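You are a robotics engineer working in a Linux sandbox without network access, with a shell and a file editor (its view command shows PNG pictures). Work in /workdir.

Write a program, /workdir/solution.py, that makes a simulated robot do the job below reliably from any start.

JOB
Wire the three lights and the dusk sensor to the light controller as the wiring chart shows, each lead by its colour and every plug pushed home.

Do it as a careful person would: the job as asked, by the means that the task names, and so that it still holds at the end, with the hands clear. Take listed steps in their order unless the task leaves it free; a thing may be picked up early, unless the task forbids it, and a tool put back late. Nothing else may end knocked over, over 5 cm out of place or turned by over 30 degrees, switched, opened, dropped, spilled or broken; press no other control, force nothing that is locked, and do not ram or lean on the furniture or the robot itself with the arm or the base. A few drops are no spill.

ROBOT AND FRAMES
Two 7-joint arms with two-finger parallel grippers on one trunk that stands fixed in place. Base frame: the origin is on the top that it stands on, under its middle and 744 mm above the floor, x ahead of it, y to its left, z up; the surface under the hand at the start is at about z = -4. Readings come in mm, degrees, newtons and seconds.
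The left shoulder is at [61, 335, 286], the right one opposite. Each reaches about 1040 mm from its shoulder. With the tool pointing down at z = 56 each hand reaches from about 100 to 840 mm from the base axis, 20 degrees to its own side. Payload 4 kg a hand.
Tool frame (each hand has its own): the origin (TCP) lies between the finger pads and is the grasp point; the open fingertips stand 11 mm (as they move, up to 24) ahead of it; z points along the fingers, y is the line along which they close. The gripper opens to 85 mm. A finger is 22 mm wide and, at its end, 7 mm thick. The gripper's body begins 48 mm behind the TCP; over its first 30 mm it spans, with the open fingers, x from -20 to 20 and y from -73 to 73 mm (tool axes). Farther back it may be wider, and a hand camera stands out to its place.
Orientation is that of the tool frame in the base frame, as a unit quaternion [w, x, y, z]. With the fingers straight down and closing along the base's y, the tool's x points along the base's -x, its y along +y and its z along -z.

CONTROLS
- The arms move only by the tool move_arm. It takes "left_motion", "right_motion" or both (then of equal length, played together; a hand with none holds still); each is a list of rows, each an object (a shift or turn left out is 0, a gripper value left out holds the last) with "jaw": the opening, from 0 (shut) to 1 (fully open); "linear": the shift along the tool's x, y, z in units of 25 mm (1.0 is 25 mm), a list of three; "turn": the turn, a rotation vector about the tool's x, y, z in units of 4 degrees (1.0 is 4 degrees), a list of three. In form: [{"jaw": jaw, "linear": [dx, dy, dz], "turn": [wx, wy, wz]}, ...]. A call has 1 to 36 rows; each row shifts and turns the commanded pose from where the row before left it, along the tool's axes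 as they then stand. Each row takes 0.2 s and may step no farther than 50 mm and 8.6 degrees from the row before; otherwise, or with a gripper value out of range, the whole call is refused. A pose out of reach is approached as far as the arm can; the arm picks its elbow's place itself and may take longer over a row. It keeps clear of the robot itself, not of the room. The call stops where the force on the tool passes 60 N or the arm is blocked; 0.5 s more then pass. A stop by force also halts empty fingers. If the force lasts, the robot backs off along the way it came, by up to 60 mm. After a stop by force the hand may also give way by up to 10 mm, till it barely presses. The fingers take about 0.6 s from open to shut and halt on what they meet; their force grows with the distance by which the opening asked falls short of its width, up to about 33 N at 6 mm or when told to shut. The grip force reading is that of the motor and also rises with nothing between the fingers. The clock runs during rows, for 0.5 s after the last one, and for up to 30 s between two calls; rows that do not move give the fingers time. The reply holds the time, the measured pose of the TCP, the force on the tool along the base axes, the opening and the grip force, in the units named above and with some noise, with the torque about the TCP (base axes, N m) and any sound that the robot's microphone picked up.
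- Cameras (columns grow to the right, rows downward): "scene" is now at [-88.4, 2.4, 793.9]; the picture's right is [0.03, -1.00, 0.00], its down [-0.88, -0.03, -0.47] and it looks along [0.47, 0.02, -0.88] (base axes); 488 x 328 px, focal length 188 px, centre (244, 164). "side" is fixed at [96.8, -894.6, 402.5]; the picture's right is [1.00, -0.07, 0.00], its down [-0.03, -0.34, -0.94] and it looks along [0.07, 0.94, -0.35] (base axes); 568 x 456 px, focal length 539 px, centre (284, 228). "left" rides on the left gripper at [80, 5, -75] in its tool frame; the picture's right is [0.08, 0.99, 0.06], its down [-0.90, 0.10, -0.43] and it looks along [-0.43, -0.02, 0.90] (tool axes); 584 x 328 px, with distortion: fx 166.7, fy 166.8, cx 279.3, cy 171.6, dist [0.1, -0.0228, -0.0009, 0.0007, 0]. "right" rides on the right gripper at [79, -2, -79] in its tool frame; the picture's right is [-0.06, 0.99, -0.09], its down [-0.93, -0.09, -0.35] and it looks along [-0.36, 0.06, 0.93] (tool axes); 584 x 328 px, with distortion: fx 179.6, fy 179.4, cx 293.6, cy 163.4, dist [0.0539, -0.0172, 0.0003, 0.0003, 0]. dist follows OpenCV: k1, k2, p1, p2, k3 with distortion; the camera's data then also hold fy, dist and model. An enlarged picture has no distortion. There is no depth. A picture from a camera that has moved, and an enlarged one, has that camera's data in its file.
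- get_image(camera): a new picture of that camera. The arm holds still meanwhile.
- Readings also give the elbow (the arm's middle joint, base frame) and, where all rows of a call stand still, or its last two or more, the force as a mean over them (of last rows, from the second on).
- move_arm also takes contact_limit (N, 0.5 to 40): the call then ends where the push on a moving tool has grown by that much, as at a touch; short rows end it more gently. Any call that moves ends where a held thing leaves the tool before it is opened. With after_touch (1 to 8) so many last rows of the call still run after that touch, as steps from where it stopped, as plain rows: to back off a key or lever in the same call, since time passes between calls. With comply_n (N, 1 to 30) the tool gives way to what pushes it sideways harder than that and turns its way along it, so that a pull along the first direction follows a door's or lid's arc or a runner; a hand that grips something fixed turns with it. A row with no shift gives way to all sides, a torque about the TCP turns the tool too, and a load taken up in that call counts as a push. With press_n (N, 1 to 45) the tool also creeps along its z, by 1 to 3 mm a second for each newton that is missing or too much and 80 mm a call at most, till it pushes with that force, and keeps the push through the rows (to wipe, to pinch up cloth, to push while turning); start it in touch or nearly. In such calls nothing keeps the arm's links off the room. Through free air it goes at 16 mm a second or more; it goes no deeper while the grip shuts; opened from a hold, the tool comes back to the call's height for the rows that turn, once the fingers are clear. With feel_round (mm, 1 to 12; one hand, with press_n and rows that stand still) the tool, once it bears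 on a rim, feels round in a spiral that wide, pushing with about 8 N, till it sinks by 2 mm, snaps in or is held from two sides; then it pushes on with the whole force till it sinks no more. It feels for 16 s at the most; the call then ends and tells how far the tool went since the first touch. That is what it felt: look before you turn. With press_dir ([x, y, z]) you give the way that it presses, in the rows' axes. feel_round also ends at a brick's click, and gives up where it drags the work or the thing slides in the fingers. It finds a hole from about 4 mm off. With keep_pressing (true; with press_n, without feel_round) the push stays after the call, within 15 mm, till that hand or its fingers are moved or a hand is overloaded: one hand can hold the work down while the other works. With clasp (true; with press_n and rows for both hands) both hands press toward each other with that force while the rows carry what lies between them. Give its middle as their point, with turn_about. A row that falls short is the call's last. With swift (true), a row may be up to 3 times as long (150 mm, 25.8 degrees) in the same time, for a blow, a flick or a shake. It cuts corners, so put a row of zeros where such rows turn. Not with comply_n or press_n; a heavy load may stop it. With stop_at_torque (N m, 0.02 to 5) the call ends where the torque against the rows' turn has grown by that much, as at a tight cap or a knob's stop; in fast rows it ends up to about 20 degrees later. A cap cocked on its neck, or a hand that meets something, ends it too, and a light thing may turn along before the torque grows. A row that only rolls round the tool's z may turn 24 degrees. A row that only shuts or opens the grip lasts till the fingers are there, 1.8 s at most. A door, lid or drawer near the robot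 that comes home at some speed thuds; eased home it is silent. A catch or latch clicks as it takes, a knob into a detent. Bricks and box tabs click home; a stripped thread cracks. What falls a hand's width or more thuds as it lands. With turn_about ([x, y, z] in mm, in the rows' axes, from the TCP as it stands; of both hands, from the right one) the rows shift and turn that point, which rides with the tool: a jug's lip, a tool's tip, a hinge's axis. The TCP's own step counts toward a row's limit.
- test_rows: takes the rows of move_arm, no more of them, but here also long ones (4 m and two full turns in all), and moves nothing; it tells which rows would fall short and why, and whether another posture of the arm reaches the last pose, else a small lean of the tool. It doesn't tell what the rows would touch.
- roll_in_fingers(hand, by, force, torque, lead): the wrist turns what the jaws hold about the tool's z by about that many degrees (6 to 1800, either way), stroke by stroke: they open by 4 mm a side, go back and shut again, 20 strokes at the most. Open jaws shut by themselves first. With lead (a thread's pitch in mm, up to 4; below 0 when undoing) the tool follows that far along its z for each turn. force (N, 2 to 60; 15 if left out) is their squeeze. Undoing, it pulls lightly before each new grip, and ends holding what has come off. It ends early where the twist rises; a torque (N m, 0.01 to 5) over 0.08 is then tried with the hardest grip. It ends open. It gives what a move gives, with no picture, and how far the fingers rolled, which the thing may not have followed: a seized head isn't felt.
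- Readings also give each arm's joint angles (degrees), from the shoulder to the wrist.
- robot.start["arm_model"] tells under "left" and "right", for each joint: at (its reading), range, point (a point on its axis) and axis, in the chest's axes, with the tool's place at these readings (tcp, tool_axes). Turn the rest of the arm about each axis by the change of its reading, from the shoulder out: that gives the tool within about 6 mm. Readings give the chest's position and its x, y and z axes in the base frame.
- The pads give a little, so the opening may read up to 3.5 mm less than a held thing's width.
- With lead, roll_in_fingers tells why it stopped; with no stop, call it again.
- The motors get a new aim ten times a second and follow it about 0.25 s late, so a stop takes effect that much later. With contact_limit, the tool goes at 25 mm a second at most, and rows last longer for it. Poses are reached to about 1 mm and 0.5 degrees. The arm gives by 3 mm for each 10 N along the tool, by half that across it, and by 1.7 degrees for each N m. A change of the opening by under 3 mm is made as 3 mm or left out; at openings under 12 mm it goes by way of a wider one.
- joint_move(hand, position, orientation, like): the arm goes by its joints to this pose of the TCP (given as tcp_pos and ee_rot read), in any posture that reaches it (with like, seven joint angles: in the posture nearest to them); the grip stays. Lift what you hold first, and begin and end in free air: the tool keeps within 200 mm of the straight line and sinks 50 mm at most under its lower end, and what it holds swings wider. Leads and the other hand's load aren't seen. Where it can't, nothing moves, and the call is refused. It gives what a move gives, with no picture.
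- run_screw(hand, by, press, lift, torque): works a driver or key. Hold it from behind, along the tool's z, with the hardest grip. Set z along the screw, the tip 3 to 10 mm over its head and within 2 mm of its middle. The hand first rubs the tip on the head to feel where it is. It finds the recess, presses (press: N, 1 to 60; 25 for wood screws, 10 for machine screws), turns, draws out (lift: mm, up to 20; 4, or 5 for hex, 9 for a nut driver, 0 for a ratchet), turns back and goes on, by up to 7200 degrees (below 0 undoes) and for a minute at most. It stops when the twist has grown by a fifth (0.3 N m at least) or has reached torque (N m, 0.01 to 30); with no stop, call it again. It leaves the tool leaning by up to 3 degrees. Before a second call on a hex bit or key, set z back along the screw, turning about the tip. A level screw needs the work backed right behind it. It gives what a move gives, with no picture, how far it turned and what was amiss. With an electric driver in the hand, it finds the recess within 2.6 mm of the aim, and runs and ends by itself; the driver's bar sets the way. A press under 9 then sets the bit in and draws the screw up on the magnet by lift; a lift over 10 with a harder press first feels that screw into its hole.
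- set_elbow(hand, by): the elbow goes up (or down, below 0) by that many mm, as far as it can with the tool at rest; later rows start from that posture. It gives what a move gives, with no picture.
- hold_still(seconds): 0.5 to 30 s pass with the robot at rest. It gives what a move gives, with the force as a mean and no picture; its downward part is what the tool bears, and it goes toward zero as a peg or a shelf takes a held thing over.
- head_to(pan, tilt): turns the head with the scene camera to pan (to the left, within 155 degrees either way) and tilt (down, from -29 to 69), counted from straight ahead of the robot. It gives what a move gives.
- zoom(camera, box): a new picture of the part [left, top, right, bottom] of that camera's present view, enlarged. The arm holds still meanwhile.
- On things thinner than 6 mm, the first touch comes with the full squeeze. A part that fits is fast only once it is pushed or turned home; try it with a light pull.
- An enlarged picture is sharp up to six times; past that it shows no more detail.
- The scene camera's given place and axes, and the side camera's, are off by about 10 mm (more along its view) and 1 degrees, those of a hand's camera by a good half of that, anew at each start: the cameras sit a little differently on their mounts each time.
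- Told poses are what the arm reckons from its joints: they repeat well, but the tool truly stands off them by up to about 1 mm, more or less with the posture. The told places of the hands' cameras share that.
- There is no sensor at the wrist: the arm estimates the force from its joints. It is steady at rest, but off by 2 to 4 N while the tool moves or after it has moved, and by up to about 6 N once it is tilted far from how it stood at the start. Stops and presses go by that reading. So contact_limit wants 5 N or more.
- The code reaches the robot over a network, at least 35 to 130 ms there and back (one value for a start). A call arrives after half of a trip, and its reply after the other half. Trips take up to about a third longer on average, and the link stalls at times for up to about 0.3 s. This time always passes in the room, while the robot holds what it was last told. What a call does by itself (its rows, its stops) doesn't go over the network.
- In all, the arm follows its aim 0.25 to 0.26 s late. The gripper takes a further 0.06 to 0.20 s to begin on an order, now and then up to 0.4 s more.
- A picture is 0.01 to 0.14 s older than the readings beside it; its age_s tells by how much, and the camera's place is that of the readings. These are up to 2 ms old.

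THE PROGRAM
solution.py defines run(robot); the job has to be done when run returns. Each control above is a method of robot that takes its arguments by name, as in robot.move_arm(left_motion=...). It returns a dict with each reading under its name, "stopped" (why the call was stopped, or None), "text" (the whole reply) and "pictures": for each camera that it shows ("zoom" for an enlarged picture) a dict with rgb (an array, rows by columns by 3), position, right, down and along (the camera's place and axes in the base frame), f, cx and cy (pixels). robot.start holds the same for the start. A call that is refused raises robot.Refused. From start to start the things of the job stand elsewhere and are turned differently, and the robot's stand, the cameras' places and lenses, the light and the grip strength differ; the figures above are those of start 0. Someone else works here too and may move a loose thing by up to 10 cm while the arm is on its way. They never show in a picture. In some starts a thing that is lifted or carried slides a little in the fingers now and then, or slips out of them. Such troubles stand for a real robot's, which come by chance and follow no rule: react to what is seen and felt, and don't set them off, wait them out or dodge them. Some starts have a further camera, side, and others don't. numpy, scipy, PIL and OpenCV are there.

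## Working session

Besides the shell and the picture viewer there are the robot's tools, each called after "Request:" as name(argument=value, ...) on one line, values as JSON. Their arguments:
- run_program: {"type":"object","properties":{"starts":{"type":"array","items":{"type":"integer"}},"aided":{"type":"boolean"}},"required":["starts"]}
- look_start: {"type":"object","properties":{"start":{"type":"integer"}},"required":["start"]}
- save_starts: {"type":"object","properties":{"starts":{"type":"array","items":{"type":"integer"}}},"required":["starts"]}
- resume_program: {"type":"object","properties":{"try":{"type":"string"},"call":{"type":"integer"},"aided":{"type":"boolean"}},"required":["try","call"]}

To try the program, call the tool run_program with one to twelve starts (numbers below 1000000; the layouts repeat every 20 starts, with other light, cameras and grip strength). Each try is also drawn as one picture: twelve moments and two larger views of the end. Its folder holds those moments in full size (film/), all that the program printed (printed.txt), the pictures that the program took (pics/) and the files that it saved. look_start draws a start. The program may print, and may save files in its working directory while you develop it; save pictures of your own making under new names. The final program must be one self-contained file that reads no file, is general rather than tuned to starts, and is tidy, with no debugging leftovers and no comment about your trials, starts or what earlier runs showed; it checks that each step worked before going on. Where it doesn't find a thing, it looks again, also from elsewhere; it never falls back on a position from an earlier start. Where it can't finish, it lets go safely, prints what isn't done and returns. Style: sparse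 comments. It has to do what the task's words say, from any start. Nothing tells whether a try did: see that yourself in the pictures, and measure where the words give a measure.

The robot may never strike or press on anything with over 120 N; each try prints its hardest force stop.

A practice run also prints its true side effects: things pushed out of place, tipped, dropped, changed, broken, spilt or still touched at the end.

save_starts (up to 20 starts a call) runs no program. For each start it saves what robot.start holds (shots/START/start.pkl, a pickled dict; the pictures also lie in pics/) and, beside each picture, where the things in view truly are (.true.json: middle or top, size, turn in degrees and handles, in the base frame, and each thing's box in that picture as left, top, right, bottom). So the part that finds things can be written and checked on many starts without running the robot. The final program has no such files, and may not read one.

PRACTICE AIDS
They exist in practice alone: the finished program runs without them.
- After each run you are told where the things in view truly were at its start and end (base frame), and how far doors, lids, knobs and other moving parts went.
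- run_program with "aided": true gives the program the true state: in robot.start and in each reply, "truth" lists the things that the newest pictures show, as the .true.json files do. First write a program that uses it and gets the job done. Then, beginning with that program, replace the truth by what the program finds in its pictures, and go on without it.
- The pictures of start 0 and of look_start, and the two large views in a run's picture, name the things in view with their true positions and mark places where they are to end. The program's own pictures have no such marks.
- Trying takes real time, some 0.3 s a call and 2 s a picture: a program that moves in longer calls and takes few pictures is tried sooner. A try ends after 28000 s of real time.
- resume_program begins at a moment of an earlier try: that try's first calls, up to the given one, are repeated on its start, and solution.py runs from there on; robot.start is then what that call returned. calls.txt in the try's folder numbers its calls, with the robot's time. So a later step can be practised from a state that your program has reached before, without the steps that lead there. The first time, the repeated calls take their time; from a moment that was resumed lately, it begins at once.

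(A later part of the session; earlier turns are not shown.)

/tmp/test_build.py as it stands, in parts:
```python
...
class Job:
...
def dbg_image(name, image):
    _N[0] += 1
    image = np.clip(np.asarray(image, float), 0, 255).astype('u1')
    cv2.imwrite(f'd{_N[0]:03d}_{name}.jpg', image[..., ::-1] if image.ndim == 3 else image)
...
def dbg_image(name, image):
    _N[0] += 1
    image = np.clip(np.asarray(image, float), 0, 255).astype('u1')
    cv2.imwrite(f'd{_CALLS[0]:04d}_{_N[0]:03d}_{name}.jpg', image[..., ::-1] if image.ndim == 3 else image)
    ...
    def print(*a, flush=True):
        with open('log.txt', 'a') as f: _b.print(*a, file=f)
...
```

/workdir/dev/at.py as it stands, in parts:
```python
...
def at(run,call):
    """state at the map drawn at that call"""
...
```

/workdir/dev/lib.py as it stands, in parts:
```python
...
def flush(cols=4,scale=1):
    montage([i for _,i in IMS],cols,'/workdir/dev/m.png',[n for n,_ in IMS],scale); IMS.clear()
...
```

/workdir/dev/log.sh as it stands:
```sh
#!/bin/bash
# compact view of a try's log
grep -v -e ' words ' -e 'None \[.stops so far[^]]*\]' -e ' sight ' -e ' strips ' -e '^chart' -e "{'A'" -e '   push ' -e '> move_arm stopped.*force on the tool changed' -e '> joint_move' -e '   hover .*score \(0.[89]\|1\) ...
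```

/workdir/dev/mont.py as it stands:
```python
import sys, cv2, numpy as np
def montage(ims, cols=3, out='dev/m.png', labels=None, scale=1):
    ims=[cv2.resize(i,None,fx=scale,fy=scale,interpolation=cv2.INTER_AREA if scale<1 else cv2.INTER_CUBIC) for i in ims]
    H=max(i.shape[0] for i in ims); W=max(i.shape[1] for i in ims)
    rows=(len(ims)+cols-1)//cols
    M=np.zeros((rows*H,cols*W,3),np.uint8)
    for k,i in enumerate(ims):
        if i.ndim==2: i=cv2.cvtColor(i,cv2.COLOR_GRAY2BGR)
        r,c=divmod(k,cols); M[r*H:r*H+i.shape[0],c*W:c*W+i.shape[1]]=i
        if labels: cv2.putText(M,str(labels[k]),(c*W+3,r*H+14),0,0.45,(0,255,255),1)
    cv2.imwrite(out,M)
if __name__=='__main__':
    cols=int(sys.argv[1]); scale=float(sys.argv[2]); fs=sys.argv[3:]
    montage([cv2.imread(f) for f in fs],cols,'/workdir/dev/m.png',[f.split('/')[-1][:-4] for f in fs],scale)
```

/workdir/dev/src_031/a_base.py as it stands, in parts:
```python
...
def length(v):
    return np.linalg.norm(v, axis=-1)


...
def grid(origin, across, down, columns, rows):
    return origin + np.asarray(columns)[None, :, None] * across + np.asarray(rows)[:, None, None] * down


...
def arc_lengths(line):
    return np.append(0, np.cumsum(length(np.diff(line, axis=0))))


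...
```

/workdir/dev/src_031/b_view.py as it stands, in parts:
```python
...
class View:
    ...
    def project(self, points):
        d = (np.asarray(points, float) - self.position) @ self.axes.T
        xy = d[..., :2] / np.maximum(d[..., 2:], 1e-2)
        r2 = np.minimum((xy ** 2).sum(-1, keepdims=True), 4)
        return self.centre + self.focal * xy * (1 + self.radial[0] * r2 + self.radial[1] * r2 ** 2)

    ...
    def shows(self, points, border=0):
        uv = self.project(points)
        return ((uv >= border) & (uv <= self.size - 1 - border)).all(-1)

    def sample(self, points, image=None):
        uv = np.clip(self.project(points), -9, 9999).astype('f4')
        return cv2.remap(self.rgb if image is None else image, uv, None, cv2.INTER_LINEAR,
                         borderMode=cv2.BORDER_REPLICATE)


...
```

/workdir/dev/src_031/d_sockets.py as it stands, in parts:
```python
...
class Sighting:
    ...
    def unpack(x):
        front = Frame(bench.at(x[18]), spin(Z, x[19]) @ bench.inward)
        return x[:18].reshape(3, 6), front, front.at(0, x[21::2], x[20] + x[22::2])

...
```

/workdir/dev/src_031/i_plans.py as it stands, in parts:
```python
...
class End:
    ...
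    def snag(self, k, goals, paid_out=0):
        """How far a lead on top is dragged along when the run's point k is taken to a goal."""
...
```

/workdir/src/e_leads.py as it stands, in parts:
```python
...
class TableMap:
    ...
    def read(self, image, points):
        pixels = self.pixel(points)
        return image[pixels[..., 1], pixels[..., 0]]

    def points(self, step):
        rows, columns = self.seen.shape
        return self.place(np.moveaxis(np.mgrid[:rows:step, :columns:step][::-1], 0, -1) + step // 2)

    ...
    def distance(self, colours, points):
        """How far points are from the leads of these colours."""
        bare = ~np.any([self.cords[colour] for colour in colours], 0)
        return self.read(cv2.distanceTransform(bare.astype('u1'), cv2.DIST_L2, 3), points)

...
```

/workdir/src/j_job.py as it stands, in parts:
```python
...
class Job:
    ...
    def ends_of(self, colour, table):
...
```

Request:
run_program(starts=[397,417,437,457,302,305,307,308,310,311,312,313])

```text
start 397: the program ran to its end; ended at 4333 s after 2541 calls; force stops 0; side effects: none; picture: runs/032_start397/film.png
truly, at the start (base frame, mm): red lead middle [158.0, -102.0, 3.0]; red plug middle [191.0, 167.0, 7.0], turned -83.0 degrees; red plug middle [128.0, -371.0, 7.0], turned -162.0 degrees; blue lead middle [9.0, -295.0, 2.0]; blue plug middle [111.0, -72.0, 7.0], turned -135.0 degrees; blue plug middle [80.0, -520.0, 7.0], turned -52.0 degrees; yellow lead middle [183.0, -41.0, 2.0]; yellow plug middle [158.0, 231.0, 7.0], turned -28.0 degrees; yellow plug middle [172.0, -310.0, 8.0], turned 165.0 degrees; white lead middle [158.0, -182.0, 2.0]; white plug middle [128.0, 89.0, 7.0], turned 102.0 degrees; white plug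 middle [180.0, -452.0, 7.0], turned -85.0 degrees; wiring chart middle [502.0, -221.0, 125.0], turned -92.0 degrees; lamp carton middle [501.0, 325.0, 41.0], turned -97.0 degrees
truly, at the end (base frame, mm): red lead middle [108.0, -35.0, 15.0]; red plug middle [228.0, 30.0, 38.0], turned 83.0 degrees; red plug middle [226.0, -94.0, 38.0], turned -109.0 degrees; blue lead middle [109.0, -15.0, 13.0]; blue plug middle [230.0, 150.0, 37.0], turned -43.0 degrees; blue plug middle [225.0, -144.0, 38.0], turned 92.0 degrees; yellow lead middle [184.0, -395.0, 35.0]; yellow plug middle [95.0, -282.0, 13.0], turned 75.0 degrees; yellow plug middle [220.0, -490.0, 39.0], turned 93.0 degrees; white lead middle [136.0, -215.0, 24.0]; white plug middle [223.0, -245.0, 38.0], turned -94.0 degrees; white plug middle [221.0, -368.0, 37.0], turned 87.0 degrees
SEATED 7 calls 2541

start 417: the program ran to its end; ended at 2447 s after 1608 calls; force stops 0; side effects: none; picture: runs/032_start417/film.png
truly, at the start (base frame, mm): red lead middle [160.0, -103.0, 3.0]; red plug middle [190.0, 164.0, 7.0], turned -95.0 degrees; red plug middle [128.0, -371.0, 7.0], turned -147.0 degrees; blue lead middle [9.0, -295.0, 2.0]; blue plug middle [111.0, -73.0, 7.0], turned -132.0 degrees; blue plug middle [80.0, -520.0, 7.0], turned -52.0 degrees; yellow lead middle [183.0, -40.0, 2.0]; yellow plug middle [158.0, 232.0, 7.0], turned -25.0 degrees; yellow plug middle [174.0, -307.0, 9.0], turned 164.0 degrees; white lead middle [158.0, -182.0, 2.0]; white plug middle [133.0, 89.0, 7.0], turned 113.0 degrees; white plug middle [180.0, -452.0, 7.0], turned -77.0 degrees; wiring chart middle [502.0, -220.0, 125.0], turned -92.0 degrees; lamp carton middle [501.0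, 325.0, 41.0], turned -97.0 degrees
truly, at the end (base frame, mm): red lead middle [125.0, -107.0, 17.0]; red plug middle [228.0, 30.0, 38.0], turned -88.0 degrees; red plug middle [226.0, -93.0, 38.0], turned -90.0 degrees; blue lead middle [121.0, 23.0, 16.0]; blue plug middle [230.0, 151.0, 38.0], turned 92.0 degrees; blue plug middle [225.0, -144.0, 38.0], turned 153.0 degrees; yellow lead middle [132.0, -298.0, 13.0]; yellow plug middle [225.0, -195.0, 37.0], turned -87.0 degrees; yellow plug middle [221.0, -489.0, 38.0], turned 89.0 degrees; white lead middle [149.0, -214.0, 18.0]; white plug middle [224.0, -246.0, 39.0], turned -102.0 degrees; white plug middle [222.0, -369.0, 37.0], turned 92.0 degrees
SEATED 8 calls 1608

start 437: the program ran to its end; ended at 2683 s after 1661 calls; force stops 0; side effects: dl red lead is still touched; picture: runs/032_start437/film.png
truly, at the start (base frame, mm): red lead middle [160.0, -101.0, 3.0]; red plug middle [192.0, 167.0, 7.0], turned -89.0 degrees; red plug middle [128.0, -371.0, 7.0], turned 170.0 degrees; blue lead middle [9.0, -295.0, 2.0]; blue plug middle [111.0, -72.0, 7.0], turned -135.0 degrees; blue plug middle [80.0, -520.0, 7.0], turned -51.0 degrees; yellow lead middle [184.0, -41.0, 2.0]; yellow plug middle [159.0, 231.0, 7.0], turned -25.0 degrees; yellow plug middle [173.0, -308.0, 9.0], turned 164.0 degrees; white lead middle [156.0, -183.0, 2.0]; white plug middle [121.0, 87.0, 7.0], turned 153.0 degrees; white plug middle [180.0, -453.0, 7.0], turned -76.0 degrees; wiring chart middle [502.0, -221.0, 125.0], turned -92.0 degrees; lamp carton middle [501.0, 325.0, 41.0], turned -97.0 degrees
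truly, at the end (base frame, mm): red lead middle [111.0, -26.0, 12.0]; red plug middle [228.0, 30.0, 38.0], turned -87.0 degrees; red plug middle [226.0, -93.0, 38.0], turned 129.0 degrees; blue lead middle [199.0, 36.0, 26.0]; blue plug middle [229.0, 151.0, 38.0], turned -92.0 degrees; blue plug middle [225.0, -144.0, 38.0], turned 95.0 degrees; yellow lead middle [144.0, -286.0, 24.0]; yellow plug middle [223.0, -194.0, 37.0], turned -93.0 degrees; yellow plug middle [221.0, -489.0, 38.0], turned -93.0 degrees; white lead middle [161.0, -211.0, 34.0]; white plug middle [224.0, -246.0, 38.0], turned -95.0 degrees; white plug middle [222.0, -369.0, 38.0], turned 87.0 degrees
SEATED 8 calls 1661

start 457: the program ran to its end; ended at 3375 s after 2054 calls; force stops 0; side effects: dl red lead is still touched; dl blue lead is still touched; dl yellow lead is still touched; picture: runs/032_start457/film.png
truly, at the start (base frame, mm): red lead middle [160.0, -102.0, 3.0]; red plug middle [192.0, 166.0, 7.0], turned -89.0 degrees; red plug middle [128.0, -371.0, 7.0], turned 176.0 degrees; blue lead middle [9.0, -295.0, 2.0]; blue plug middle [111.0, -73.0, 7.0], turned -133.0 degrees; blue plug middle [80.0, -520.0, 7.0], turned -50.0 degrees; yellow lead middle [183.0, -40.0, 2.0]; yellow plug middle [159.0, 232.0, 7.0], turned -22.0 degrees; yellow plug middle [172.0, -308.0, 8.0], turned 165.0 degrees; white lead middle [158.0, -182.0, 2.0]; white plug middle [123.0, 87.0, 7.0], turned -174.0 degrees; white plug middle [180.0, -452.0, 7.0], turned -68.0 degrees; wiring chart middle [502.0, -221.0, 125.0], turned -92.0 degrees
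truly, at the end (base frame, mm): red lead middle [93.0, -43.0, 38.0]; red plug middle [228.0, 31.0, 38.0], turned 90.0 degrees; red plug middle [226.0, -94.0, 38.0], turned -94.0 degrees; blue lead middle [15.0, 12.0, 32.0]; blue plug middle [229.0, 149.0, 38.0], turned 92.0 degrees; blue plug middle [-177.0, -60.0, -74.0], turned -108.0 degrees; yellow lead middle [115.0, -376.0, 14.0]; yellow plug middle [225.0, -196.0, 37.0], turned -13.0 degrees; yellow plug middle [220.0, -490.0, 38.0], turned 90.0 degrees; white lead middle [152.0, -223.0, 16.0]; white plug middle [224.0, -245.0, 38.0], turned -96.0 degrees; white plug middle [222.0, -369.0, 38.0], turned 89.0 degrees
SEATED 7 calls 2054

start 302: the program ran to its end; ended at 1377 s after 862 calls; force stops 0; side effects: none; picture: runs/032_start302/film.png
truly, at the start (base frame, mm): red lead middle [317.0, 206.0, -2.0]; red plug middle [334.0, 477.0, 3.0], turned -98.0 degrees; red plug middle [233.0, -47.0, 4.0], turned -116.0 degrees; blue lead middle [149.0, 44.0, -2.0]; blue plug middle [133.0, 290.0, 3.0], turned -95.0 degrees; blue plug middle [103.0, -200.0, 3.0], turned -93.0 degrees; yellow lead middle [147.0, 114.0, -1.0]; yellow plug middle [168.0, 373.0, 3.0], turned -100.0 degrees; yellow plug middle [167.0, -138.0, 4.0], turned -54.0 degrees; white lead middle [257.0, 28.0, -1.0]; white plug middle [243.0, 292.0, 3.0], turned 166.0 degrees; white plug middle [281.0, -239.0, 3.0], turned -77.0 degrees; wiring chart middle [603.0, 176.0, 126.0], turned -95.0 degrees; lamp carton middle [653.0, 651.0, 38.0], turned -144.0 degrees
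truly, at the end (base frame, mm): red lead middle [217.0, 247.0, 10.0]; red plug middle [348.0, 344.0, 38.0], turned 84.0 degrees; red plug middle [337.0, 229.0, 38.0], turned 155.0 degrees; blue lead middle [238.0, 306.0, 20.0]; blue plug middle [359.0, 463.0, 38.0], turned 85.0 degrees; blue plug middle [332.0, 173.0, 39.0], turned 20.0 degrees; yellow lead middle [205.0, -58.0, 14.0]; yellow plug middle [327.0, 117.0, 38.0], turned -11.0 degrees; yellow plug middle [301.0, -173.0, 37.0], turned -161.0 degrees; white lead middle [230.0, 69.0, 9.0]; white plug middle [322.0, 61.0, 38.0], turned 77.0 degrees; white plug middle [312.0, -54.0, 38.0], turned 91.0 degrees
SEATED 8 calls 862

start 305: the program ran to its end; ended at 2411 s after 1577 calls; force stops 0; side effects: none; picture: runs/032_start305/film.png
truly, at the start (base frame, mm): red lead middle [182.0, 65.0, -3.0]; red plug middle [150.0, 329.0, 2.0], turned -15.0 degrees; red plug middle [194.0, -189.0, 2.0], turned -42.0 degrees; blue lead middle [-50.0, 3.0, -4.0]; blue plug middle [33.0, 216.0, 2.0], turned -113.0 degrees; blue plug middle [11.0, -254.0, 2.0], turned -57.0 degrees; yellow lead middle [195.0, 170.0, -3.0]; yellow plug middle [249.0, 420.0, 2.0], turned -83.0 degrees; yellow plug middle [124.0, -80.0, 2.0], turned -158.0 degrees; white lead middle [239.0, -87.0, -3.0]; white plug middle [222.0, 177.0, 2.0], turned -82.0 degrees; white plug middle [274.0, -348.0, 2.0], turned -101.0 degrees; wiring chart middle [539.0, -111.0, 127.0], turned -89.0 degrees; lamp carton middle [573.0, 514.0, 40.0], turned -127.0 degrees
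truly, at the end (base frame, mm): red lead middle [209.0, 114.0, 16.0]; red plug middle [292.0, 211.0, 33.0], turned 84.0 degrees; red plug middle [289.0, 88.0, 34.0], turned -86.0 degrees; blue lead middle [195.0, 137.0, 10.0]; blue plug middle [297.0, 330.0, 33.0], turned 88.0 degrees; blue plug middle [287.0, 37.0, 33.0], turned 88.0 degrees; yellow lead middle [190.0, -127.0, 13.0]; yellow plug middle [285.0, -14.0, 33.0], turned -92.0 degrees; yellow plug middle [274.0, -309.0, 33.0], turned 95.0 degrees; white lead middle [190.0, -61.0, 10.0]; white plug middle [283.0, -66.0, 33.0], turned -79.0 degrees; white plug middle [279.0, -189.0, 33.0], turned -179.0 degrees
SEATED 8 calls 1577

start 307: the program ran to its end; ended at 1275 s after 825 calls; force stops 0; side effects: none; picture: runs/032_start307/film.png
truly, at the start (base frame, mm): red lead middle [308.0, 286.0, 0.0]; red plug middle [518.0, 452.0, 5.0], turned -104.0 degrees; red plug middle [83.0, 159.0, 5.0], turned 68.0 degrees; blue lead middle [244.0, 355.0, -1.0]; blue plug middle [325.0, 589.0, 5.0], turned -113.0 degrees; blue plug middle [28.0, 232.0, 5.0], turned -134.0 degrees; yellow lead middle [331.0, 378.0, -1.0]; yellow plug middle [465.0, 606.0, 5.0], turned -102.0 degrees; yellow plug middle [143.0, 190.0, 5.0], turned -168.0 degrees; white lead middle [306.0, 216.0, -1.0]; white plug middle [483.0, 402.0, 5.0], turned -136.0 degrees; white plug middle [120.0, 61.0, 5.0], turned -142.0 degrees; wiring chart middle [466.0, -28.0, 135.0], turned -136.0 degrees
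truly, at the end (base frame, mm): red lead middle [323.0, 394.0, 15.0]; red plug middle [471.0, 347.0, 38.0], turned 56.0 degrees; red plug middle [391.0, 259.0, 38.0], turned -103.0 degrees; blue lead middle [387.0, 320.0, 17.0]; blue plug middle [550.0, 437.0, 38.0], turned -2.0 degrees; blue plug middle [353.0, 220.0, 39.0], turned -104.0 degrees; yellow lead middle [140.0, 151.0, 12.0]; yellow plug middle [319.0, 178.0, 38.0], turned 48.0 degrees; yellow plug middle [124.0, -40.0, 37.0], turned 48.0 degrees; white lead middle [259.0, 179.0, 13.0]; white plug middle [282.0, 138.0, 38.0], turned -132.0 degrees; white plug middle [204.0, 49.0, 38.0], turned 178.0 degrees
SEATED 8 calls 825

start 308: the program ran to its end; ended at 877 s after 571 calls; force stops 0; side effects: none; picture: runs/032_start308/film.png
truly, at the start (base frame, mm): red lead middle [257.0, 60.0, -5.0]; red plug middle [273.0, 326.0, 0.0], turned -106.0 degrees; red plug middle [233.0, -212.0, 0.0], turned -33.0 degrees; blue lead middle [176.0, -98.0, -4.0]; blue plug middle [150.0, 173.0, 0.0], turned -125.0 degrees; blue plug middle [190.0, -370.0, 0.0], turned -47.0 degrees; yellow lead middle [185.0, 87.0, -5.0]; yellow plug middle [217.0, 356.0, 0.0], turned -90.0 degrees; yellow plug middle [148.0, -182.0, 0.0], turned -149.0 degrees; white lead middle [236.0, -92.0, -4.0]; white plug middle [218.0, 177.0, 2.0], turned 179.0 degrees; white plug middle [250.0, -360.0, 0.0], turned -13.0 degrees; wiring chart middle [543.0, -105.0, 130.0], turned -93.0 degrees; tie carton middle [609.0, -559.0, 16.0], turned -91.0 degrees
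truly, at the end (base frame, mm): red lead middle [181.0, 111.0, 6.0]; red plug middle [312.0, 153.0, 31.0], turned 81.0 degrees; red plug middle [312.0, 29.0, 31.0], turned -156.0 degrees; blue lead middle [188.0, 118.0, 9.0]; blue plug middle [312.0, 273.0, 31.0], turned 90.0 degrees; blue plug middle [312.0, -22.0, 31.0], turned -83.0 degrees; yellow lead middle [201.0, -200.0, 10.0]; yellow plug middle [312.0, -72.0, 31.0], turned 97.0 degrees; yellow plug middle [313.0, -367.0, 31.0], turned 91.0 degrees; white lead middle [175.0, -172.0, 6.0]; white plug middle [312.0, -123.0, 31.0], turned -58.0 degrees; white plug middle [313.0, -247.0, 31.0], turned 95.0 degrees
SEATED 8 calls 571

start 310: the program ran to its end; ended at 739 s after 568 calls; force stops 0; side effects: none; picture: runs/032_start310/film.png
truly, at the start (base frame, mm): red lead middle [146.0, -21.0, -2.0]; red plug middle [168.0, 231.0, 2.0], turned -64.0 degrees; red plug middle [189.0, -288.0, 2.0], turned -91.0 degrees; blue lead middle [108.0, -35.0, -3.0]; blue plug middle [23.0, 210.0, 2.0], turned -87.0 degrees; blue plug middle [136.0, -303.0, 2.0], turned -56.0 degrees; yellow lead middle [192.0, 135.0, -3.0]; yellow plug middle [220.0, 404.0, 2.0], turned -102.0 degrees; yellow plug middle [123.0, -128.0, 2.0], turned -153.0 degrees; white lead middle [247.0, 107.0, -2.0]; white plug middle [168.0, 346.0, 2.0], turned -47.0 degrees; white plug middle [218.0, -155.0, 2.0], turned -105.0 degrees; wiring chart middle [545.0, 58.0, 137.0], turned -90.0 degrees; lamp carton middle [627.0, 506.0, 36.0], turned -127.0 degrees
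truly, at the end (base frame, mm): red lead middle [174.0, 171.0, 8.0]; red plug middle [318.0, 230.0, 33.0], turned -24.0 degrees; red plug middle [310.0, 107.0, 33.0], turned -96.0 degrees; blue lead middle [193.0, 200.0, 12.0]; blue plug middle [326.0, 349.0, 33.0], turned 86.0 degrees; blue plug middle [307.0, 56.0, 34.0], turned -43.0 degrees; yellow lead middle [174.0, -144.0, 9.0]; yellow plug middle [304.0, 4.0, 34.0], turned 92.0 degrees; yellow plug middle [286.0, -289.0, 33.0], turned 90.0 degrees; white lead middle [172.0, -110.0, 11.0]; white plug middle [301.0, -47.0, 33.0], turned 1.0 degrees; white plug middle [293.0, -170.0, 33.0], turned -121.0 degrees
SEATED 8 calls 568

start 311: the program ran to its end; ended at 1226 s after 785 calls; force stops 0; side effects: none; picture: runs/032_start311/film.png
truly, at the start (base frame, mm): red lead middle [272.0, -59.0, -5.0]; red plug middle [228.0, 205.0, 0.0], turned -70.0 degrees; red plug middle [283.0, -322.0, 0.0], turned 115.0 degrees; blue lead middle [124.0, -308.0, -5.0]; blue plug middle [67.0, -44.0, 0.0], turned -117.0 degrees; blue plug middle [162.0, -577.0, 0.0], turned -63.0 degrees; yellow lead middle [164.0, -109.0, -5.0]; yellow plug middle [123.0, 132.0, 0.0], turned -76.0 degrees; yellow plug middle [163.0, -375.0, 0.0], turned -98.0 degrees; white lead middle [180.0, -184.0, -5.0]; white plug middle [201.0, 79.0, 0.0], turned -102.0 degrees; white plug middle [212.0, -450.0, 0.0], turned -69.0 degrees; wiring chart middle [543.0, -114.0, 117.0], turned -87.0 degrees; tie carton middle [638.0, -666.0, 57.0], turned 149.0 degrees
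truly, at the end (base frame, mm): red lead middle [212.0, -111.0, 12.0]; red plug middle [285.0, 33.0, 31.0], turned -66.0 degrees; red plug middle [298.0, -88.0, 32.0], turned 53.0 degrees; blue lead middle [166.0, -11.0, 7.0]; blue plug middle [272.0, 153.0, 31.0], turned 95.0 degrees; blue plug middle [304.0, -140.0, 31.0], turned -81.0 degrees; yellow lead middle [200.0, -349.0, 11.0]; yellow plug middle [309.0, -191.0, 32.0], turned -122.0 degrees; yellow plug middle [341.0, -484.0, 31.0], turned 98.0 degrees; white lead middle [206.0, -246.0, 8.0]; white plug middle [314.0, -241.0, 31.0], turned -88.0 degrees; white plug middle [328.0, -364.0, 31.0], turned 98.0 degrees
SEATED 8 calls 785

start 312: the program ran to its end; ended at 1453 s after 1009 calls; force stops 0; side effects: none; picture: runs/032_start312/film.png
truly, at the start (base frame, mm): red lead middle [243.0, 34.0, -3.0]; red plug middle [181.0, 299.0, 1.0], turned -38.0 degrees; red plug middle [297.0, -231.0, 1.0], turned -79.0 degrees; blue lead middle [232.0, -137.0, -4.0]; blue plug middle [220.0, 134.0, 1.0], turned -94.0 degrees; blue plug middle [249.0, -408.0, 1.0], turned -79.0 degrees; yellow lead middle [240.0, 105.0, -2.0]; yellow plug middle [278.0, 371.0, 1.0], turned -113.0 degrees; yellow plug middle [174.0, -155.0, 1.0], turned -166.0 degrees; white lead middle [244.0, -51.0, -3.0]; white plug middle [282.0, 220.0, 1.0], turned -27.0 degrees; white plug middle [204.0, -320.0, 1.0], turned -179.0 degrees; wiring chart middle [564.0, 38.0, 121.0], turned -80.0 degrees
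truly, at the end (base frame, mm): red lead middle [235.0, 144.0, 40.0]; red plug middle [312.0, 195.0, 31.0], turned 34.0 degrees; red plug middle [321.0, 70.0, 32.0], turned 94.0 degrees; blue lead middle [206.0, 129.0, 10.0]; blue plug middle [304.0, 315.0, 31.0], turned 91.0 degrees; blue plug middle [324.0, 20.0, 31.0], turned 98.0 degrees; yellow lead middle [228.0, -179.0, 7.0]; yellow plug middle [328.0, -29.0, 31.0], turned 90.0 degrees; yellow plug middle [347.0, -324.0, 31.0], turned 104.0 degrees; white lead middle [209.0, -102.0, 9.0]; white plug middle [331.0, -78.0, 31.0], turned -88.0 degrees; white plug middle [339.0, -204.0, 31.0], turned -170.0 degrees
SEATED 8 calls 1009

start 313: the program ran to its end; ended at 1914 s after 1159 calls; force stops 0; side effects: none; picture: runs/032_start313/film.png
truly, at the start (base frame, mm): red lead middle [194.0, 283.0, -4.0]; red plug middle [249.0, 549.0, 2.0], turned 78.0 degrees; red plug middle [174.0, 10.0, 2.0], turned 177.0 degrees; blue lead middle [119.0, 53.0, -4.0]; blue plug middle [121.0, 301.0, 2.0], turned -171.0 degrees; blue plug middle [148.0, -212.0, 2.0], turned -90.0 degrees; yellow lead middle [151.0, 213.0, 0.0]; yellow plug middle [146.0, 488.0, 2.0], turned 13.0 degrees; yellow plug middle [171.0, -61.0, 5.0], turned -83.0 degrees; white lead middle [234.0, 176.0, -4.0]; white plug middle [300.0, 420.0, 2.0], turned 124.0 degrees; white plug middle [274.0, -90.0, 2.0], turned -67.0 degrees; wiring chart middle [583.0, 104.0, 131.0], turned -95.0 degrees; lamp carton middle [634.0, 625.0, 36.0], turned -58.0 degrees
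truly, at the end (base frame, mm): red lead middle [202.0, 235.0, 18.0]; red plug middle [319.0, 368.0, 36.0], turned 90.0 degrees; red plug middle [309.0, 251.0, 36.0], turned -40.0 degrees; blue lead middle [195.0, 363.0, 17.0]; blue plug middle [329.0, 488.0, 35.0], turned -95.0 degrees; blue plug middle [305.0, 197.0, 36.0], turned -96.0 degrees; yellow lead middle [167.0, -4.0, 9.0]; yellow plug middle [301.0, 142.0, 35.0], turned 82.0 degrees; yellow plug middle [279.0, -150.0, 35.0], turned 94.0 degrees; white lead middle [161.0, 66.0, 11.0]; white plug middle [297.0, 87.0, 35.0], turned 75.0 degrees; white plug middle [287.0, -30.0, 35.0], turned 96.0 degrees
SEATED 8 calls 1158
```

```bash
cd /workdir; cat > dev/brief.sh <<'E'
#!/bin/bash
grep -e ' try .* plug [lr]' -e '\] draw ' -e 'pushed.*snap 0' -e '^[a-z]' -e 'thud' -e 'heard: pop' /workdir/runs/$1/log.txt | grep -v -e '^chart' | sed -e 's/ [0-9]*s\]/]/' -e 's/\. / /g' -e 's/\.\]/]/g' -e 's/  */ /g' -e 's/ swing.*then/ then/' -e 's/ snag.*//' -e 's/^the //' -e 's/ n[0-9]* h[0-9]*$//' -e 's/ off .*//' -e 's/ try / /' -e 's/ draw / /' -e 's/ \(red\|blue\|yellow\|white\) \([A-Z]\)/ \2/' -e 's/^[a-z]* is in /OK /' | cut -c1-60 | paste -sd'|'
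E
for s in 397 457; do echo == $s; bash dev/brief.sh 032_start$s; done; echo; bash dev/log.sh 032_start437 110 | grep -e stray -e clear -e '^[a-z]' -e 'cord ' -e shake | tail -32
```

```text
== 397
left hand finds no place to look from|left hand finds no place to look from|[107] B at 317 C [-239 -87] > [-100 108] then 300|left arm finds no free way|[122] B at 366 C [-238 -39] > [-97 57] then 300|[159] B at 263 C [-158 -30] > [-77 119] then 300|[195] POST at 0 P [-140 235] > [-189 333] then 50|[231] POST plug r t25 l0 r-5 c53|OK POST|[294] B at 88 C [-174 -45] > [-133 57] then 43|[330] B plug l t15 l0 r-5 c48|OK B|[378] STEP at 411 C [-96 -63] > [ -93 -123] then 300|[378] STEP at 411 C [-96 -63] > [ -77 -120] then 300|[413] STEP at 0 P [-55 281] > [-159 316] then 69|red plug was not gripped well|[442] STEP at 189 C [-74 99] > [-239 58] then 88|another cord lies against the red one|[465] STEP at 0 P [-57 282] > [-151 339] then 71|red plug was not gripped well|[494] STEP at 555 P [-115 -256] > [-266 -334] then 59|[530] STEP at 0 P [-48 148] > [-97 310] then 41|red plug was not gripped well|[559] STEP at 197 C [-97 -39] > [-81 -97] then 105|[595] STEP at 184 C [-79 -84] > [-289 32] then 79|[634] STEP plug l t25F l-0 r10 c94|OK STEP|[681] A at 161 C [-133 -84] > [-123 86] then 38|[723] A plug l t25 l0 r5 c49|OK A|[771] SPOT at 541 C [-98 132] > [-98 192] then 300|[771] SPOT at 529 C [-97 120] > [-85 229] then 300|[803] SPOT at 95 C [-65 -57] > [-160 -2] then 132|[839] SPOT plug l t15F l-0 r-45 c147|[865] pushed 20.12 short 9.16 snap 0|OK SPOT|[902] D at 0 P [-125 272] > [-109 330] then 64|a cord lies over the white plug|[924] D at 45 C [-134 231] > [-82 200] then 36|another cord lies against the white one|[948] D at 232 C [-118 48] > [-102 -61] then 122|[988] D at 58 C [-128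 126] > [-279 47] then 51|[1030] D plug l t15 l0 r-10 c79|left hand was stopped: stopped in row 2 (left hand): the for|[1064] D at 55 C [-267 45] > [-175 -15] then 62|[1104] D plug l t10 l0 r-25 c70|white plug was not gripped well|[1138] D at 56 C [-221 18] > [-273 -11] then 80|left arm finds no free way|[1182] SENSOR at 498 C [-92 237] > [-262 407] then 170|[1219] SENSOR plug r t30F l-8 r63 c340|yellow plug has slid too far in the fingers|[1325] SENSOR at 9 C [-203 -90] > [-130 63] then 127|[1365] SENSOR at 0 P [-127 -20] > [-94 30] then 124|[1401] SENSOR at 0 P [-101 12] > [-84 70] then 117|a cord lies over the yellow plug|[1425] SENSOR at 0 P [-101 13] > [-100 73] then 115|a cord lies over the yellow plug|[1449] SENSOR at 300 C [-74 110] > [-133 98] then 300|[1449] SENSOR at 93 C [-71 -16] > [-82 154] then 166|there is no room for the fingers|[1474] SENSOR at 287 C [-62 106] > [-101 152] then 300|[1474] SENSOR at 287 C [-62 106] > [-101 152] then 300|[1512] SENSOR at 296 C [-92 147] > [-78 206] then 200|[1544] SENSOR at 366 C [-125 194] > [-241 405] then 300|[1544] SENSOR at 366 C [-125 194] > [-178 291] then 200|[1579] SENSOR at 400 C [-115 255] > [-82 422] then 145|[1615] D plug l t15 l0 r-10 c84|white plug was not gripped well|[1644] D at 0 P [-233 96] > [-150 23] then 63|[1678] D plug l t10 l0 r-15 c83|white plug was not gripped well|[1705] D at 114 C [-130 27] > [-298 52] then 58|[1742] D plug l t20 l0 r-10 c61|OK D|[1793] SENSOR plug r t5 l0 r30 c171|[1832] pushed 14.08 short 11.11 snap 0|OK SENSOR|there is no room for the fingers|[1971] C at 10 C [-111 -117] > [-89 -9] then 54|there is no room for the fingers|[1997] C at 10 C [-110 -120] > [-135 -13] then 41|there is no room for the fingers|no move was found|[2045] C at 155 C [-104 -53] > [-67 -6] then 300|[2045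] C at 155 C [-104 -53] > [-67 -6] then 300|yellow cord is not where it was|[2071] C at 10 C [-110 -117] > [-120 -58] then 40|there is no room for the fingers|[2097] C at 10 C [-110 -117] > [-94 52] then 52|there is no room for the fingers|no move was found|[2145] C at 138 C [-114 -61] > [-78 -13] then 300|[2145] C at 138 C [-114 -61] > [-78 -13] then 300|yellow cord is not where it was|[2171] C at 10 C [-110 -117] > [-94 52] then 52|there is no room for the fingers|[2197] C at 10 C [-112 -117] > [-89 -9] then 47|there is no room for the fingers|no move was found|[2245] C at 138 C [-114 -61] > [-104 -1] then 300|[2245] C at 138 C [-114 -61] > [-104 -1] then 300|yellow cord is not where it was|[2271] C at 0 C [-115 -127] > [-249 -22] then 47|there is no room for the fingers|[2299] C at 10 C [-112 -117] > [-89 -9] then 51|there is no room for the fingers|no move was found|[2383] C at 10 C [-111 -120] > [-89 -12] then 52|there is no room for the fingers|[2409] C at 10 C [-110 -120] > [-185 -40] then 37|there is no room for the fingers|not done: no plug in C
== 457
left hand finds no place to look from|[94] B at 331 C [-242 -75] > [-72 95] then 300|[145] B at 213 C [-146 -12] > [-81 145] then 42|[189] POST at 0 P [-114 137] > [-148 304] then 73|a cord lies over the blue plug|[220] POST at 158 C [-131 51] > [-206 -29] then 43|[265] POST at 142 C [-191 240] > [-289 378] then 53|blue cord is not where it was|[294] POST at 0 P [-119 130] > [-121 300] then 72|blue plug was not gripped well|[331] POST at 150 C [-184 253] > [-264 403] then 82|blue cord is not where it was|[360] POST at 372 C [-197 -25] > [-244 -63] then 165|[402] B plug l t25 l8 r-3 c127|left arm finds no free way|[424] B at 62 C [-275 -93] > [-247 13] then 60|[467] SPOT at 490 C [-106 195] > [-114 435] then 110|[516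] SPOT plug l t15F l8 r-53 c201|OK SPOT|[573] D plug l t20 l0 r-10 c43|OK D|[638] SENSOR at 345 C [-77 192] > [-162 339] then 146|[689] SENSOR plug r t20 l0 r30 c175|a cord lies over the yellow plug|[723] SENSOR at 291 C [-154 276] > [-186 327] then 129|[773] SENSOR at 280 C [-200 258] > [-260 259] then 125|[825] C at 682 P [-118 91] > [-85 -14] then 300|a cord lies over the yellow plug|[863] SENSOR at 0 P [-119 91] > [-116 31] then 138|a cord lies over the yellow plug|[901] SENSOR at 251 C [-282 273] > [-277 333] then 300|[901] SENSOR at 251 C [-282 273] > [-277 333] then 300|[945] STEP plug r t25 l0 r-25 c65|OK STEP|[1005] A at 232 C [-167 51] > [-275 71] then 33|[1054] A at 155 C [-212 30] > [-182 82] then 32|[1104] A at 0 P [-150 -64] > [-116 -14] then 35|[1150] A plug l t20 l0 r-5 c56|OK A|[1223] SENSOR at 0 P [-145 135] > [-106 89] then 133|[1278] SENSOR plug r t10F l-0 r45 c166|a cord lies over the yellow plug|[1308] SENSOR at 57 C [-73 120] > [-78 180] then 168|[1351] SENSOR plug r t10 l0 r25 c144|OK SENSOR|[1436] C at 0 P [-106 -104] > [-96 5] then 56|[1476] C plug l t5 l0 r-5 c67|[1511] pushed 38.9 short 5.26 snap 0|OK C|[1557] POST at 135 C [-302 80] > [-311 -29] then 47|there is no room for the fingers|[1590] POST at 0 P [-181 106] > [-145 2] then 43|[1633] POST at 0 C [-426 41] > [-264 -13] then 60|table was not felt|[1673] POST at 67 C [-359 33] > [-253 3] then 54|[1717] POST at 52 C [-374 42] > [-211 -6] then 55|[1766] POST plug l t20 l8 r17 c250|OK POST|[1823] B at 391 C [-103 261] > [-74 367] then 300|[1823] B at 391 C [-103 261] > [-74 367] then 300|blue cord was not gripped well|[1863] B at 0 C [-426 101] > [-195 33] then 45|another cord lies against the blue one|[1898] B at 378 C [-111 249] > [-83 355] then 300|[1898] B at 378 C [-111 249] > [-83 355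] then 300|blue cord was not gripped well|[1939] B at 0 C [-426 101] > [-280 12] then 59|another cord lies against the blue one|no move was found|left arm finds no free way|left arm finds no free way|left arm finds no free way|left hand finds no place to look from|no move was found|left arm finds no free way|left arm finds no free way|left arm finds no free way|left hand finds no place to look from|no move was found|not done: no plug in B

[1162] stray blue 98.53 98.53
[1168] stray yellow 0.0 0.0
[1168] stray white 18.61 18.61
[1169] clear yellow 456 [-131 25] > [-80 45] w14 l t0 l0 c19 n7 h70
[1169] clear yellow 468 [-119 27] > [-104 53] w8 l t0 l0 c19 n6 h70
[1169] clear yellow 480 [-107 25] > [-84 44] w-87 l t0 l0 c20 n6 h70
[1169] clear yellow 373 [-156 -45] > [-171 -71] w-102 l t-16F l0 c23 n6 h72
[1169] clear yellow 385 [-158 -33] > [-128 -33] w-126 l t-16 l0 c24 n6 h72
[1172] cord off [-2 -11 0]
[1174] cord off [0 -2 0]
[1189] shake [160.7 -127 115 ] [1.7 -1.4 -5.2]
[1197] shake [171.5 -133.2 129.9] [1.2 -4.1 -4.4]
[1223] stray red 8.62 9.09
[1223] stray blue 98.53 98.53
[1229] stray yellow 13.66 11.31
[1229] stray white 32.01 32.01
the plug in POST is not home
[1263] cord off [0 0 0]
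there is no room for the fingers
[1288] cord off [0 1 0]
there is no room for the fingers
[1312] cord off [4 -9 -0]
[1314] cord off [1 0 0]
[1320] cord grip 0.3 [0.4 -2 0.7] 3.66
the blue plug does not go into POST
the blue plug sits badly in the fingers
the blue plug has slid too far in the fingers
[1565] cord off [0 0 0]
[1643] stray red 8.62 9.17
[1643] stray blue 98.53 98.53
[1649] stray yellow 13.66 11.16
[1649] stray white 32.01 32.01
```

```bash
cd /workdir && cat > dev/t40.py <<'E'
import sys
ARGS=sys.argv[1:]
exec(open('/workdir/dev/at.py').read())
def dbg(*a): pass
for x in ARGS:
    r, c, col = x.split(':')
    rig, site, job, m, E = at(r, int(c))
    run = job.ends_of(col, m)[0].run; d = rig.stand.distance(run); p = run[d.argmin()]
    pts = m.points(1); cord = pts[m.cords[col]]; cord = cord[length(cord - p) < 50]
    print(x, round(d.min(), 1), p.round(), 'nearest cord pixel', round(rig.stand.distance(cord).min(), 1))
    num = lambda f: int(os.path.basename(f)[1:5])
    for f in sorted(glob.glob(f'/workdir/runs/{r}/*views.pkl')):
        if int(c) - 24 < num(f) <= int(c):
            views = unpack(f)[0]
            view = min(views, key=lambda view: np.abs(view.project(p) / view.size - 0.5).max())
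            if view.shows(p) and view.camera != 'scene' and length((view.position - p)[:2]) < 230:
                g = grid(p, -Y, -X, np.linspace(-60, 60, 240), np.linspace(-60, 60, 240))
                im = view.sample(g); im[np.abs(rig.stand.distance(g)) < 0.25] = (0, 255, 255)
                im[cdist(g.reshape(-1, 3), run).min(1).reshape(240, 240) < 0.6] = (0, 255, 0)
                dbg_image(f'{r[-3:]} {col} {d.min():.0f}', im)
flush(6)
E
python3 dev/t40.py 032_start437:1650:red 028_start275:757:yellow 029_start281:1167:red 029_start293:1087:red 028_start261:826:blue 032_start437:1650:yellow; ls runs/032_start437 | grep map | tail -1
```

```text
032_start437:1650:red -5.6 [ 32. -39.   2.] nearest cord pixel -5.6
028_start275:757:yellow 8.2 [64. -1.  2.] nearest cord pixel 5.3
029_start281:1167:red 9.1 [127. 327.  -1.] nearest cord pixel 4.8
029_start293:1087:red 11.3 [129. 280.  -3.] nearest cord pixel 7.1
028_start261:826:blue 12.7 [131. 329.  -1.] nearest cord pixel 8.7
032_start437:1650:yellow 11.2 [ 129. -271.    2.] nearest cord pixel 6.3
d1650_261_map.jpg
```

View /workdir/dev/m.png

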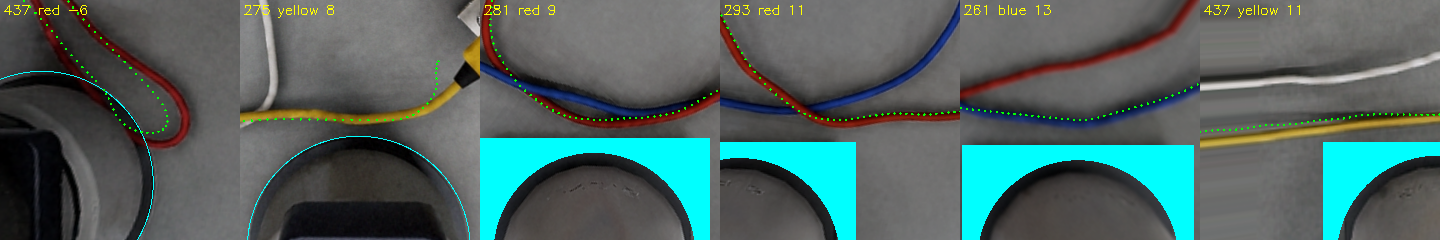

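```bash
cd /workdir && cat > dev/t40.py <<'E'
import sys
ARGS=sys.argv[1:]
exec(open('/workdir/dev/at.py').read())
def dbg(*a): pass
for x in ARGS:
    r, c, col = x.split(':')
    rig, site, job, m, E = at(r, int(c))
    run = job.ends_of(col, m)[0].run; d = rig.stand.distance(run); p = run[d.argmin()]
    pts = m.points(1); cord = pts[m.cords[col]]; cord = cord[length(cord - p) < 50]
    print(x, round(d.min(), 1), p.round(), 'nearest cord pixel', round(rig.stand.distance(cord).min(), 1), arc_lengths(run)[-1])
    g = grid(p, -Y, -X, np.linspace(-80, 80, 320), np.linspace(-80, 80, 320))
    im = m.read(m.rgb, g).copy(); im[~m.read(m.seen, g)] = (70, 40, 70)
    im[np.abs(rig.stand.distance(g) - 0.3) < 0.25] = (0, 255, 255)
    im[cdist(g.reshape(-1, 3), run).min(1).reshape(320, 320) < 0.6] = (0, 255, 0)
    dbg_image(f'{r[-3:]} {col} {d.min():.0f}', im)
    num = lambda f: int(os.path.basename(f)[1:5])
    f = [f for f in sorted(glob.glob(f'/workdir/runs/{r}/*views.pkl')) if num(f) <= int(c)][-1]
    view = min(unpack(f)[0], key=lambda view: np.abs(view.project(p) / view.size - 0.5).max())
    print(view.camera, view.position.round())
    dbg_image('', view.sample(g))
flush(4)
E
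python3 dev/t40.py 032_start437:1643:red 032_start437:1650:yellow
```

```text
032_start437:1643:red 9.2 [ 22. -61.   2.] nearest cord pixel 4.6 627.8929327377895
right [  73. -172.  285.]
032_start437:1650:yellow 11.2 [ 129. -271.    2.] nearest cord pixel 6.3 730.6572979614573
right [ 218. -523.  282.]
```

View /workdir/dev/m.png

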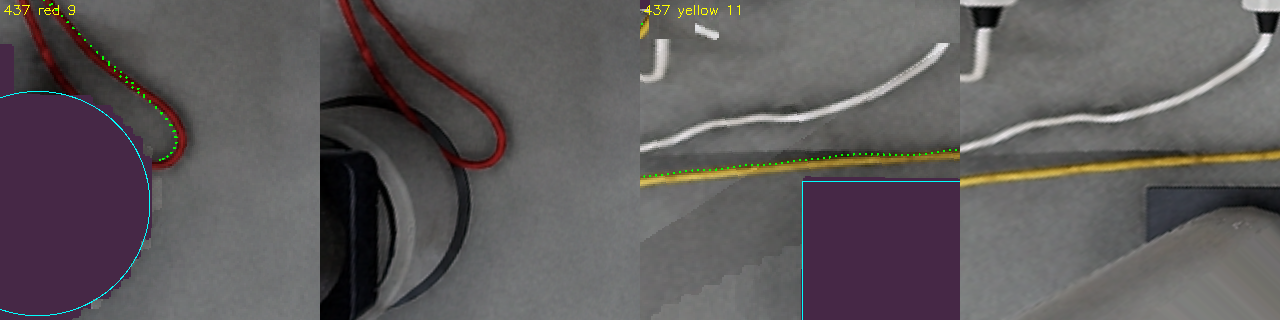

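```bash
cd /workdir && bash dev/brief.sh 032_start437 | cut -c1-2600; grep -e ' seat blue' -e 'pushed' runs/032_start437/log.txt | cut -c1-110; python3 dev/mont.py 4 0.55 $(ls runs/032_start437/*seat.jpg | head -4)
```

```text
left hand finds no place to look from|right arm finds no free way|[80] B at 391 C [-234 -15] > [-66 156] then 300|[119] B at 126 C [-200 -72] > [-86 139] then 38|[163] POST at 0 P [-111 176] > [-172 334] then 36|blue plug was not gripped well|[200] POST at 80 C [-159 222] > [-228 308] then 36|[245] POST plug r t25 l0 r5 c93|OK POST|[305] B plug l t15 l0 r-10 c55|OK B|[360] STEP at 56 C [-59 288] > [-169 288] then 52|[404] STEP plug r t20 l0 r-25 c78|OK STEP|[456] A at 100 C [-130 -90] > [-127 80] then 26|red cord was not gripped well|[488] A at 142 C [-141 -51] > [-83 109] then 27|[527] A plug l t25 l0 r0 c56|OK A|[581] SENSOR at 0 P [ -65 -140] > [-152 7] then 194|[616] SENSOR plug r t25F l-0 r35 c169|OK SENSOR|[688] C at 133 C [-110 15] > [-257 -70] then 66|[729] C plug l t15 l0 r0 c51|OK C|[778] SPOT at 300 C [-87 12] > [-196 0] then 300|[778] SPOT at 300 C [-87 12] > [-196 0] then 300|[822] SPOT at 558 P [-150 218] > [-120 385] then 165|[853] SPOT at 447 C [-141 282] > [-70 437] then 106|[892] SPOT plug l t10F l-0 r-35 c108|a cord lies over the white plug|[910] SPOT at 272 C [-107 270] > [-165 284] then 106|[944] SPOT plug l t10F l-0 r-25 c119|OK SPOT|[992] D at 0 P [-112 271] > [-104 330] then 39|[1023] D at 0 P [-104 309] > [-164 303] then 84|[1054] D plug l t20 l8 r-23 c97|OK D|plug in POST is not home|[1257] POST at 0 C [-40 371] > [-90 337] then 36|there is no room for the fingers|[1283] POST at 50 C [-41 331] > [-85 291] then 30|there is no room for the fingers|[1308] POST at 0 C [-40 373] > [-98 357] then 28|[1323] > move_arm None ['heard: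 pop']|[1351] POST plug r t25 l0 r10 c66|[1371] pushed 16.68 short 10.83 snap 0|[1381] pushed 22.46 short 10.87 snap 0|[1393] pushed 25.18 short 10.88 snap 0|blue plug does not go into POST|[1418] POST plug r t25 l0 r10 c49|blue plug sits badly in the fingers|[1458] POST at 0 P [-69 312] > [-121 342] then 60|[1489] POST plug r t25 l0 r0 c70|blue plug has slid too far in the fingers|[1527] POST at 0 P [-70 323] > [-130 330] then 75|[1560] POST at 115 C [-81 282] > [-83 222] then 42|[1593] POST plug r t20 l-8 r33 c213|OK POST|done: all eight plugs are home
[276 502s]   pushed 40.38 short -0.07 snap 1 off [-0.4  2.5] strength 43.13
[333 594s]   pushed 13.2 short 0.82 snap 1 off [0.3 1.7] strength 53.64
[433 756s]   pushed 13.59 short 1.13 snap 1 off [0.6 0.9] strength 40.78
[559 948s]   pushed 15.14 short 1.03 snap 1 off [-0.2  0.6] strength 55.83
[666 1156s]   pushed 12.16 short 0.58 snap 1 off [-0.9  0.8] strength 46.97
[756 1295s]   pushed 17.53 short 1.61 snap 1 off [0.  1.7] strength 45.18
[973 1658s]   pushed 15.83 short -0.21 snap 1 off [0.4 0.7] strength 46.43
[1087 1835s]   pushed 12.12 short 0.97 snap 1 off [0.5 0.8] strength 41.13
[1231 2038s]   seat blue score 0.83 fill 1.0 w 15.3 [-5. -1. -0.] [ 0.3 -0.3  0.4] true None
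[1233 2042s]   seat blue score 0.87 fill 1.0 w 14.42 [-5.4 -1.2 -0. ] [-5.8  0.   0.4] true None
[1235 2044s]   seat blue score 0.94 fill 1.0 w 15.53 [-0.7  1.  -0. ] [ 0.9 -0.1 -1.8] true None
[1332 2194s]   seat blue score 0.95 fill 1.0 w 15.52 [-0.8  1.2 -0. ] [ 1.  -0.2 -1.9] true None
[1371 2237s]   pushed 16.68 short 10.83 snap 0 off [0.6 0.1] strength 53.23
[1381 2262s]   pushed 22.46 short 10.87 snap 0 off [-0.3  0.2] strength 51.16
[1393 2289s]   pushed 25.18 short 10.88 snap 0 off [-2.7 -2. ] strength 49.94
[1619 2630s]   pushed 15.69 short 1.83 snap 1 off [-1.2  0.5] strength 49.32
[1651 2676s]   seat blue score 0.93 fill 1.0 w 15.44 [-0.9  0.4 -0. ] [ 0.  -0.1 -0.2] true None
[1660 2682s]   seat blue score 0.85 fill 1.0 w 15.39 [-0.8 -0.4  0. ] [-2.5 -0.2 -0. ] true None
```

View /workdir/dev/m.png

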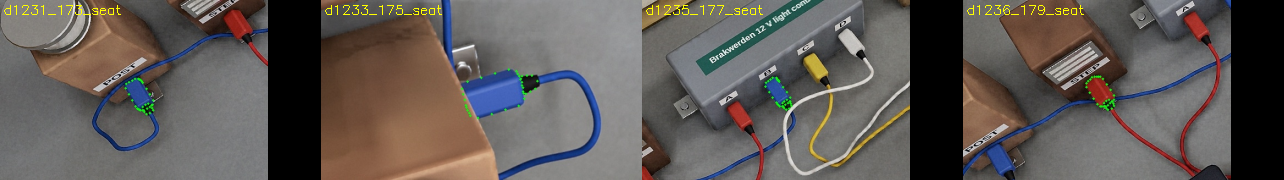

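```bash
cd /workdir && for d in runs/032_*; do grep -B5 'plug was not gripped well' $d/log.txt | grep -e ' grip ' -e hover -e 'stopped' | sed -e "s/^/${d: -3} /" -e 's/ [0-9]*s\]/]/' -e 's/  */ /g' -e 's/true None//' -e 's/> move_arm stopped.*/STOP/' | cut -c1-110; done | head -70
```

```text
305 [804] STOP
397 [417] hover red score 0.99 fill 1.0 w 15.26 [-0.5 0.5 -0. ] [-0.1 -0.5 2.2] 
397 [421] grip 3.67 0.0 [-4.8 2.9 8.1] [-1.6 1.2 8.5]
397 [469] hover red score 0.98 fill 1.0 w 15.24 [-0.5 -0.1 -0. ] [-0.1 -0.6 -1.2] 
397 [473] STOP
397 [473] grip 3.65 0.0 [-0.1 2.6 0.3] [-0.4 -0.6 3.7]
397 [533] hover red score 0.98 fill 1.0 w 15.21 [ 0.1 1.3 -0.7] [-0.8 -2.9 2.2] 
397 [538] grip 4.29 0.0 [0.2 2.1 4.8] [-0.2 0.2 5.6]
397 [1107] hover white score 0.81 fill 1.0 w 16.11 [1.4 1.2 0.1] [17.2 0. 1.8] 
397 [1112] grip 0 22.0 [-2.1 0.5 1.7] [0.8 0.1 0.5]
397 [1114] grip 3.5 22.0 [-1.6 -0.8 1.3] [1. 0.2 3.5]
397 [1618] hover white score 0.77 fill 1.0 w 16.1 [2.1 1.5 0. ] [ 2.4 -0.1 3.2] 
397 [1623] grip 0 22.0 [-1.8 1.1 1.6] [ 0.1 -0.3 0.4]
397 [1625] grip 3.5 22.0 [-2.4 0.5 2.1] [0.3 0.1 3.6]
397 [1681] hover white score 0.82 fill 1.0 w 16.0 [ 1.8 0.9 -0. ] [18.4 0.5 1.6] 
397 [1686] grip 0 21.7 [-3.7 0.9 2.5] [ 0. 0.3 -0.2]
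397 [1688] grip 3.5 21.7 [-1.8 1.6 2.8] [0.1 0.8 3.3]
417 [926] hover white score 0.89 fill 1.0 w 15.5 [ 3.3 0.3 -1.3] [-0.2 3. -4.9] 
417 [930] grip 5.04 0.0 [-2.5 -0.3 5.4] [0.2 0.5 7.8]
437 [168] hover blue score 0.99 fill 1.0 w 15.48 [2.7 0.8 3.1] [-24.9 2.2 0.7] 
437 [173] grip 1 21.9 [-1.3 -0.1 -0.4] [-0.4 0.2 1.3]
457 [298] hover blue score 0.95 fill 1.0 w 15.6 [-0. 0.5 -1. ] [-0.7 1.4 -0.6] 
457 [302] grip 4.79 0.0 [ 2.3 1. 10.4] [1.4 2.6 9.3]
```

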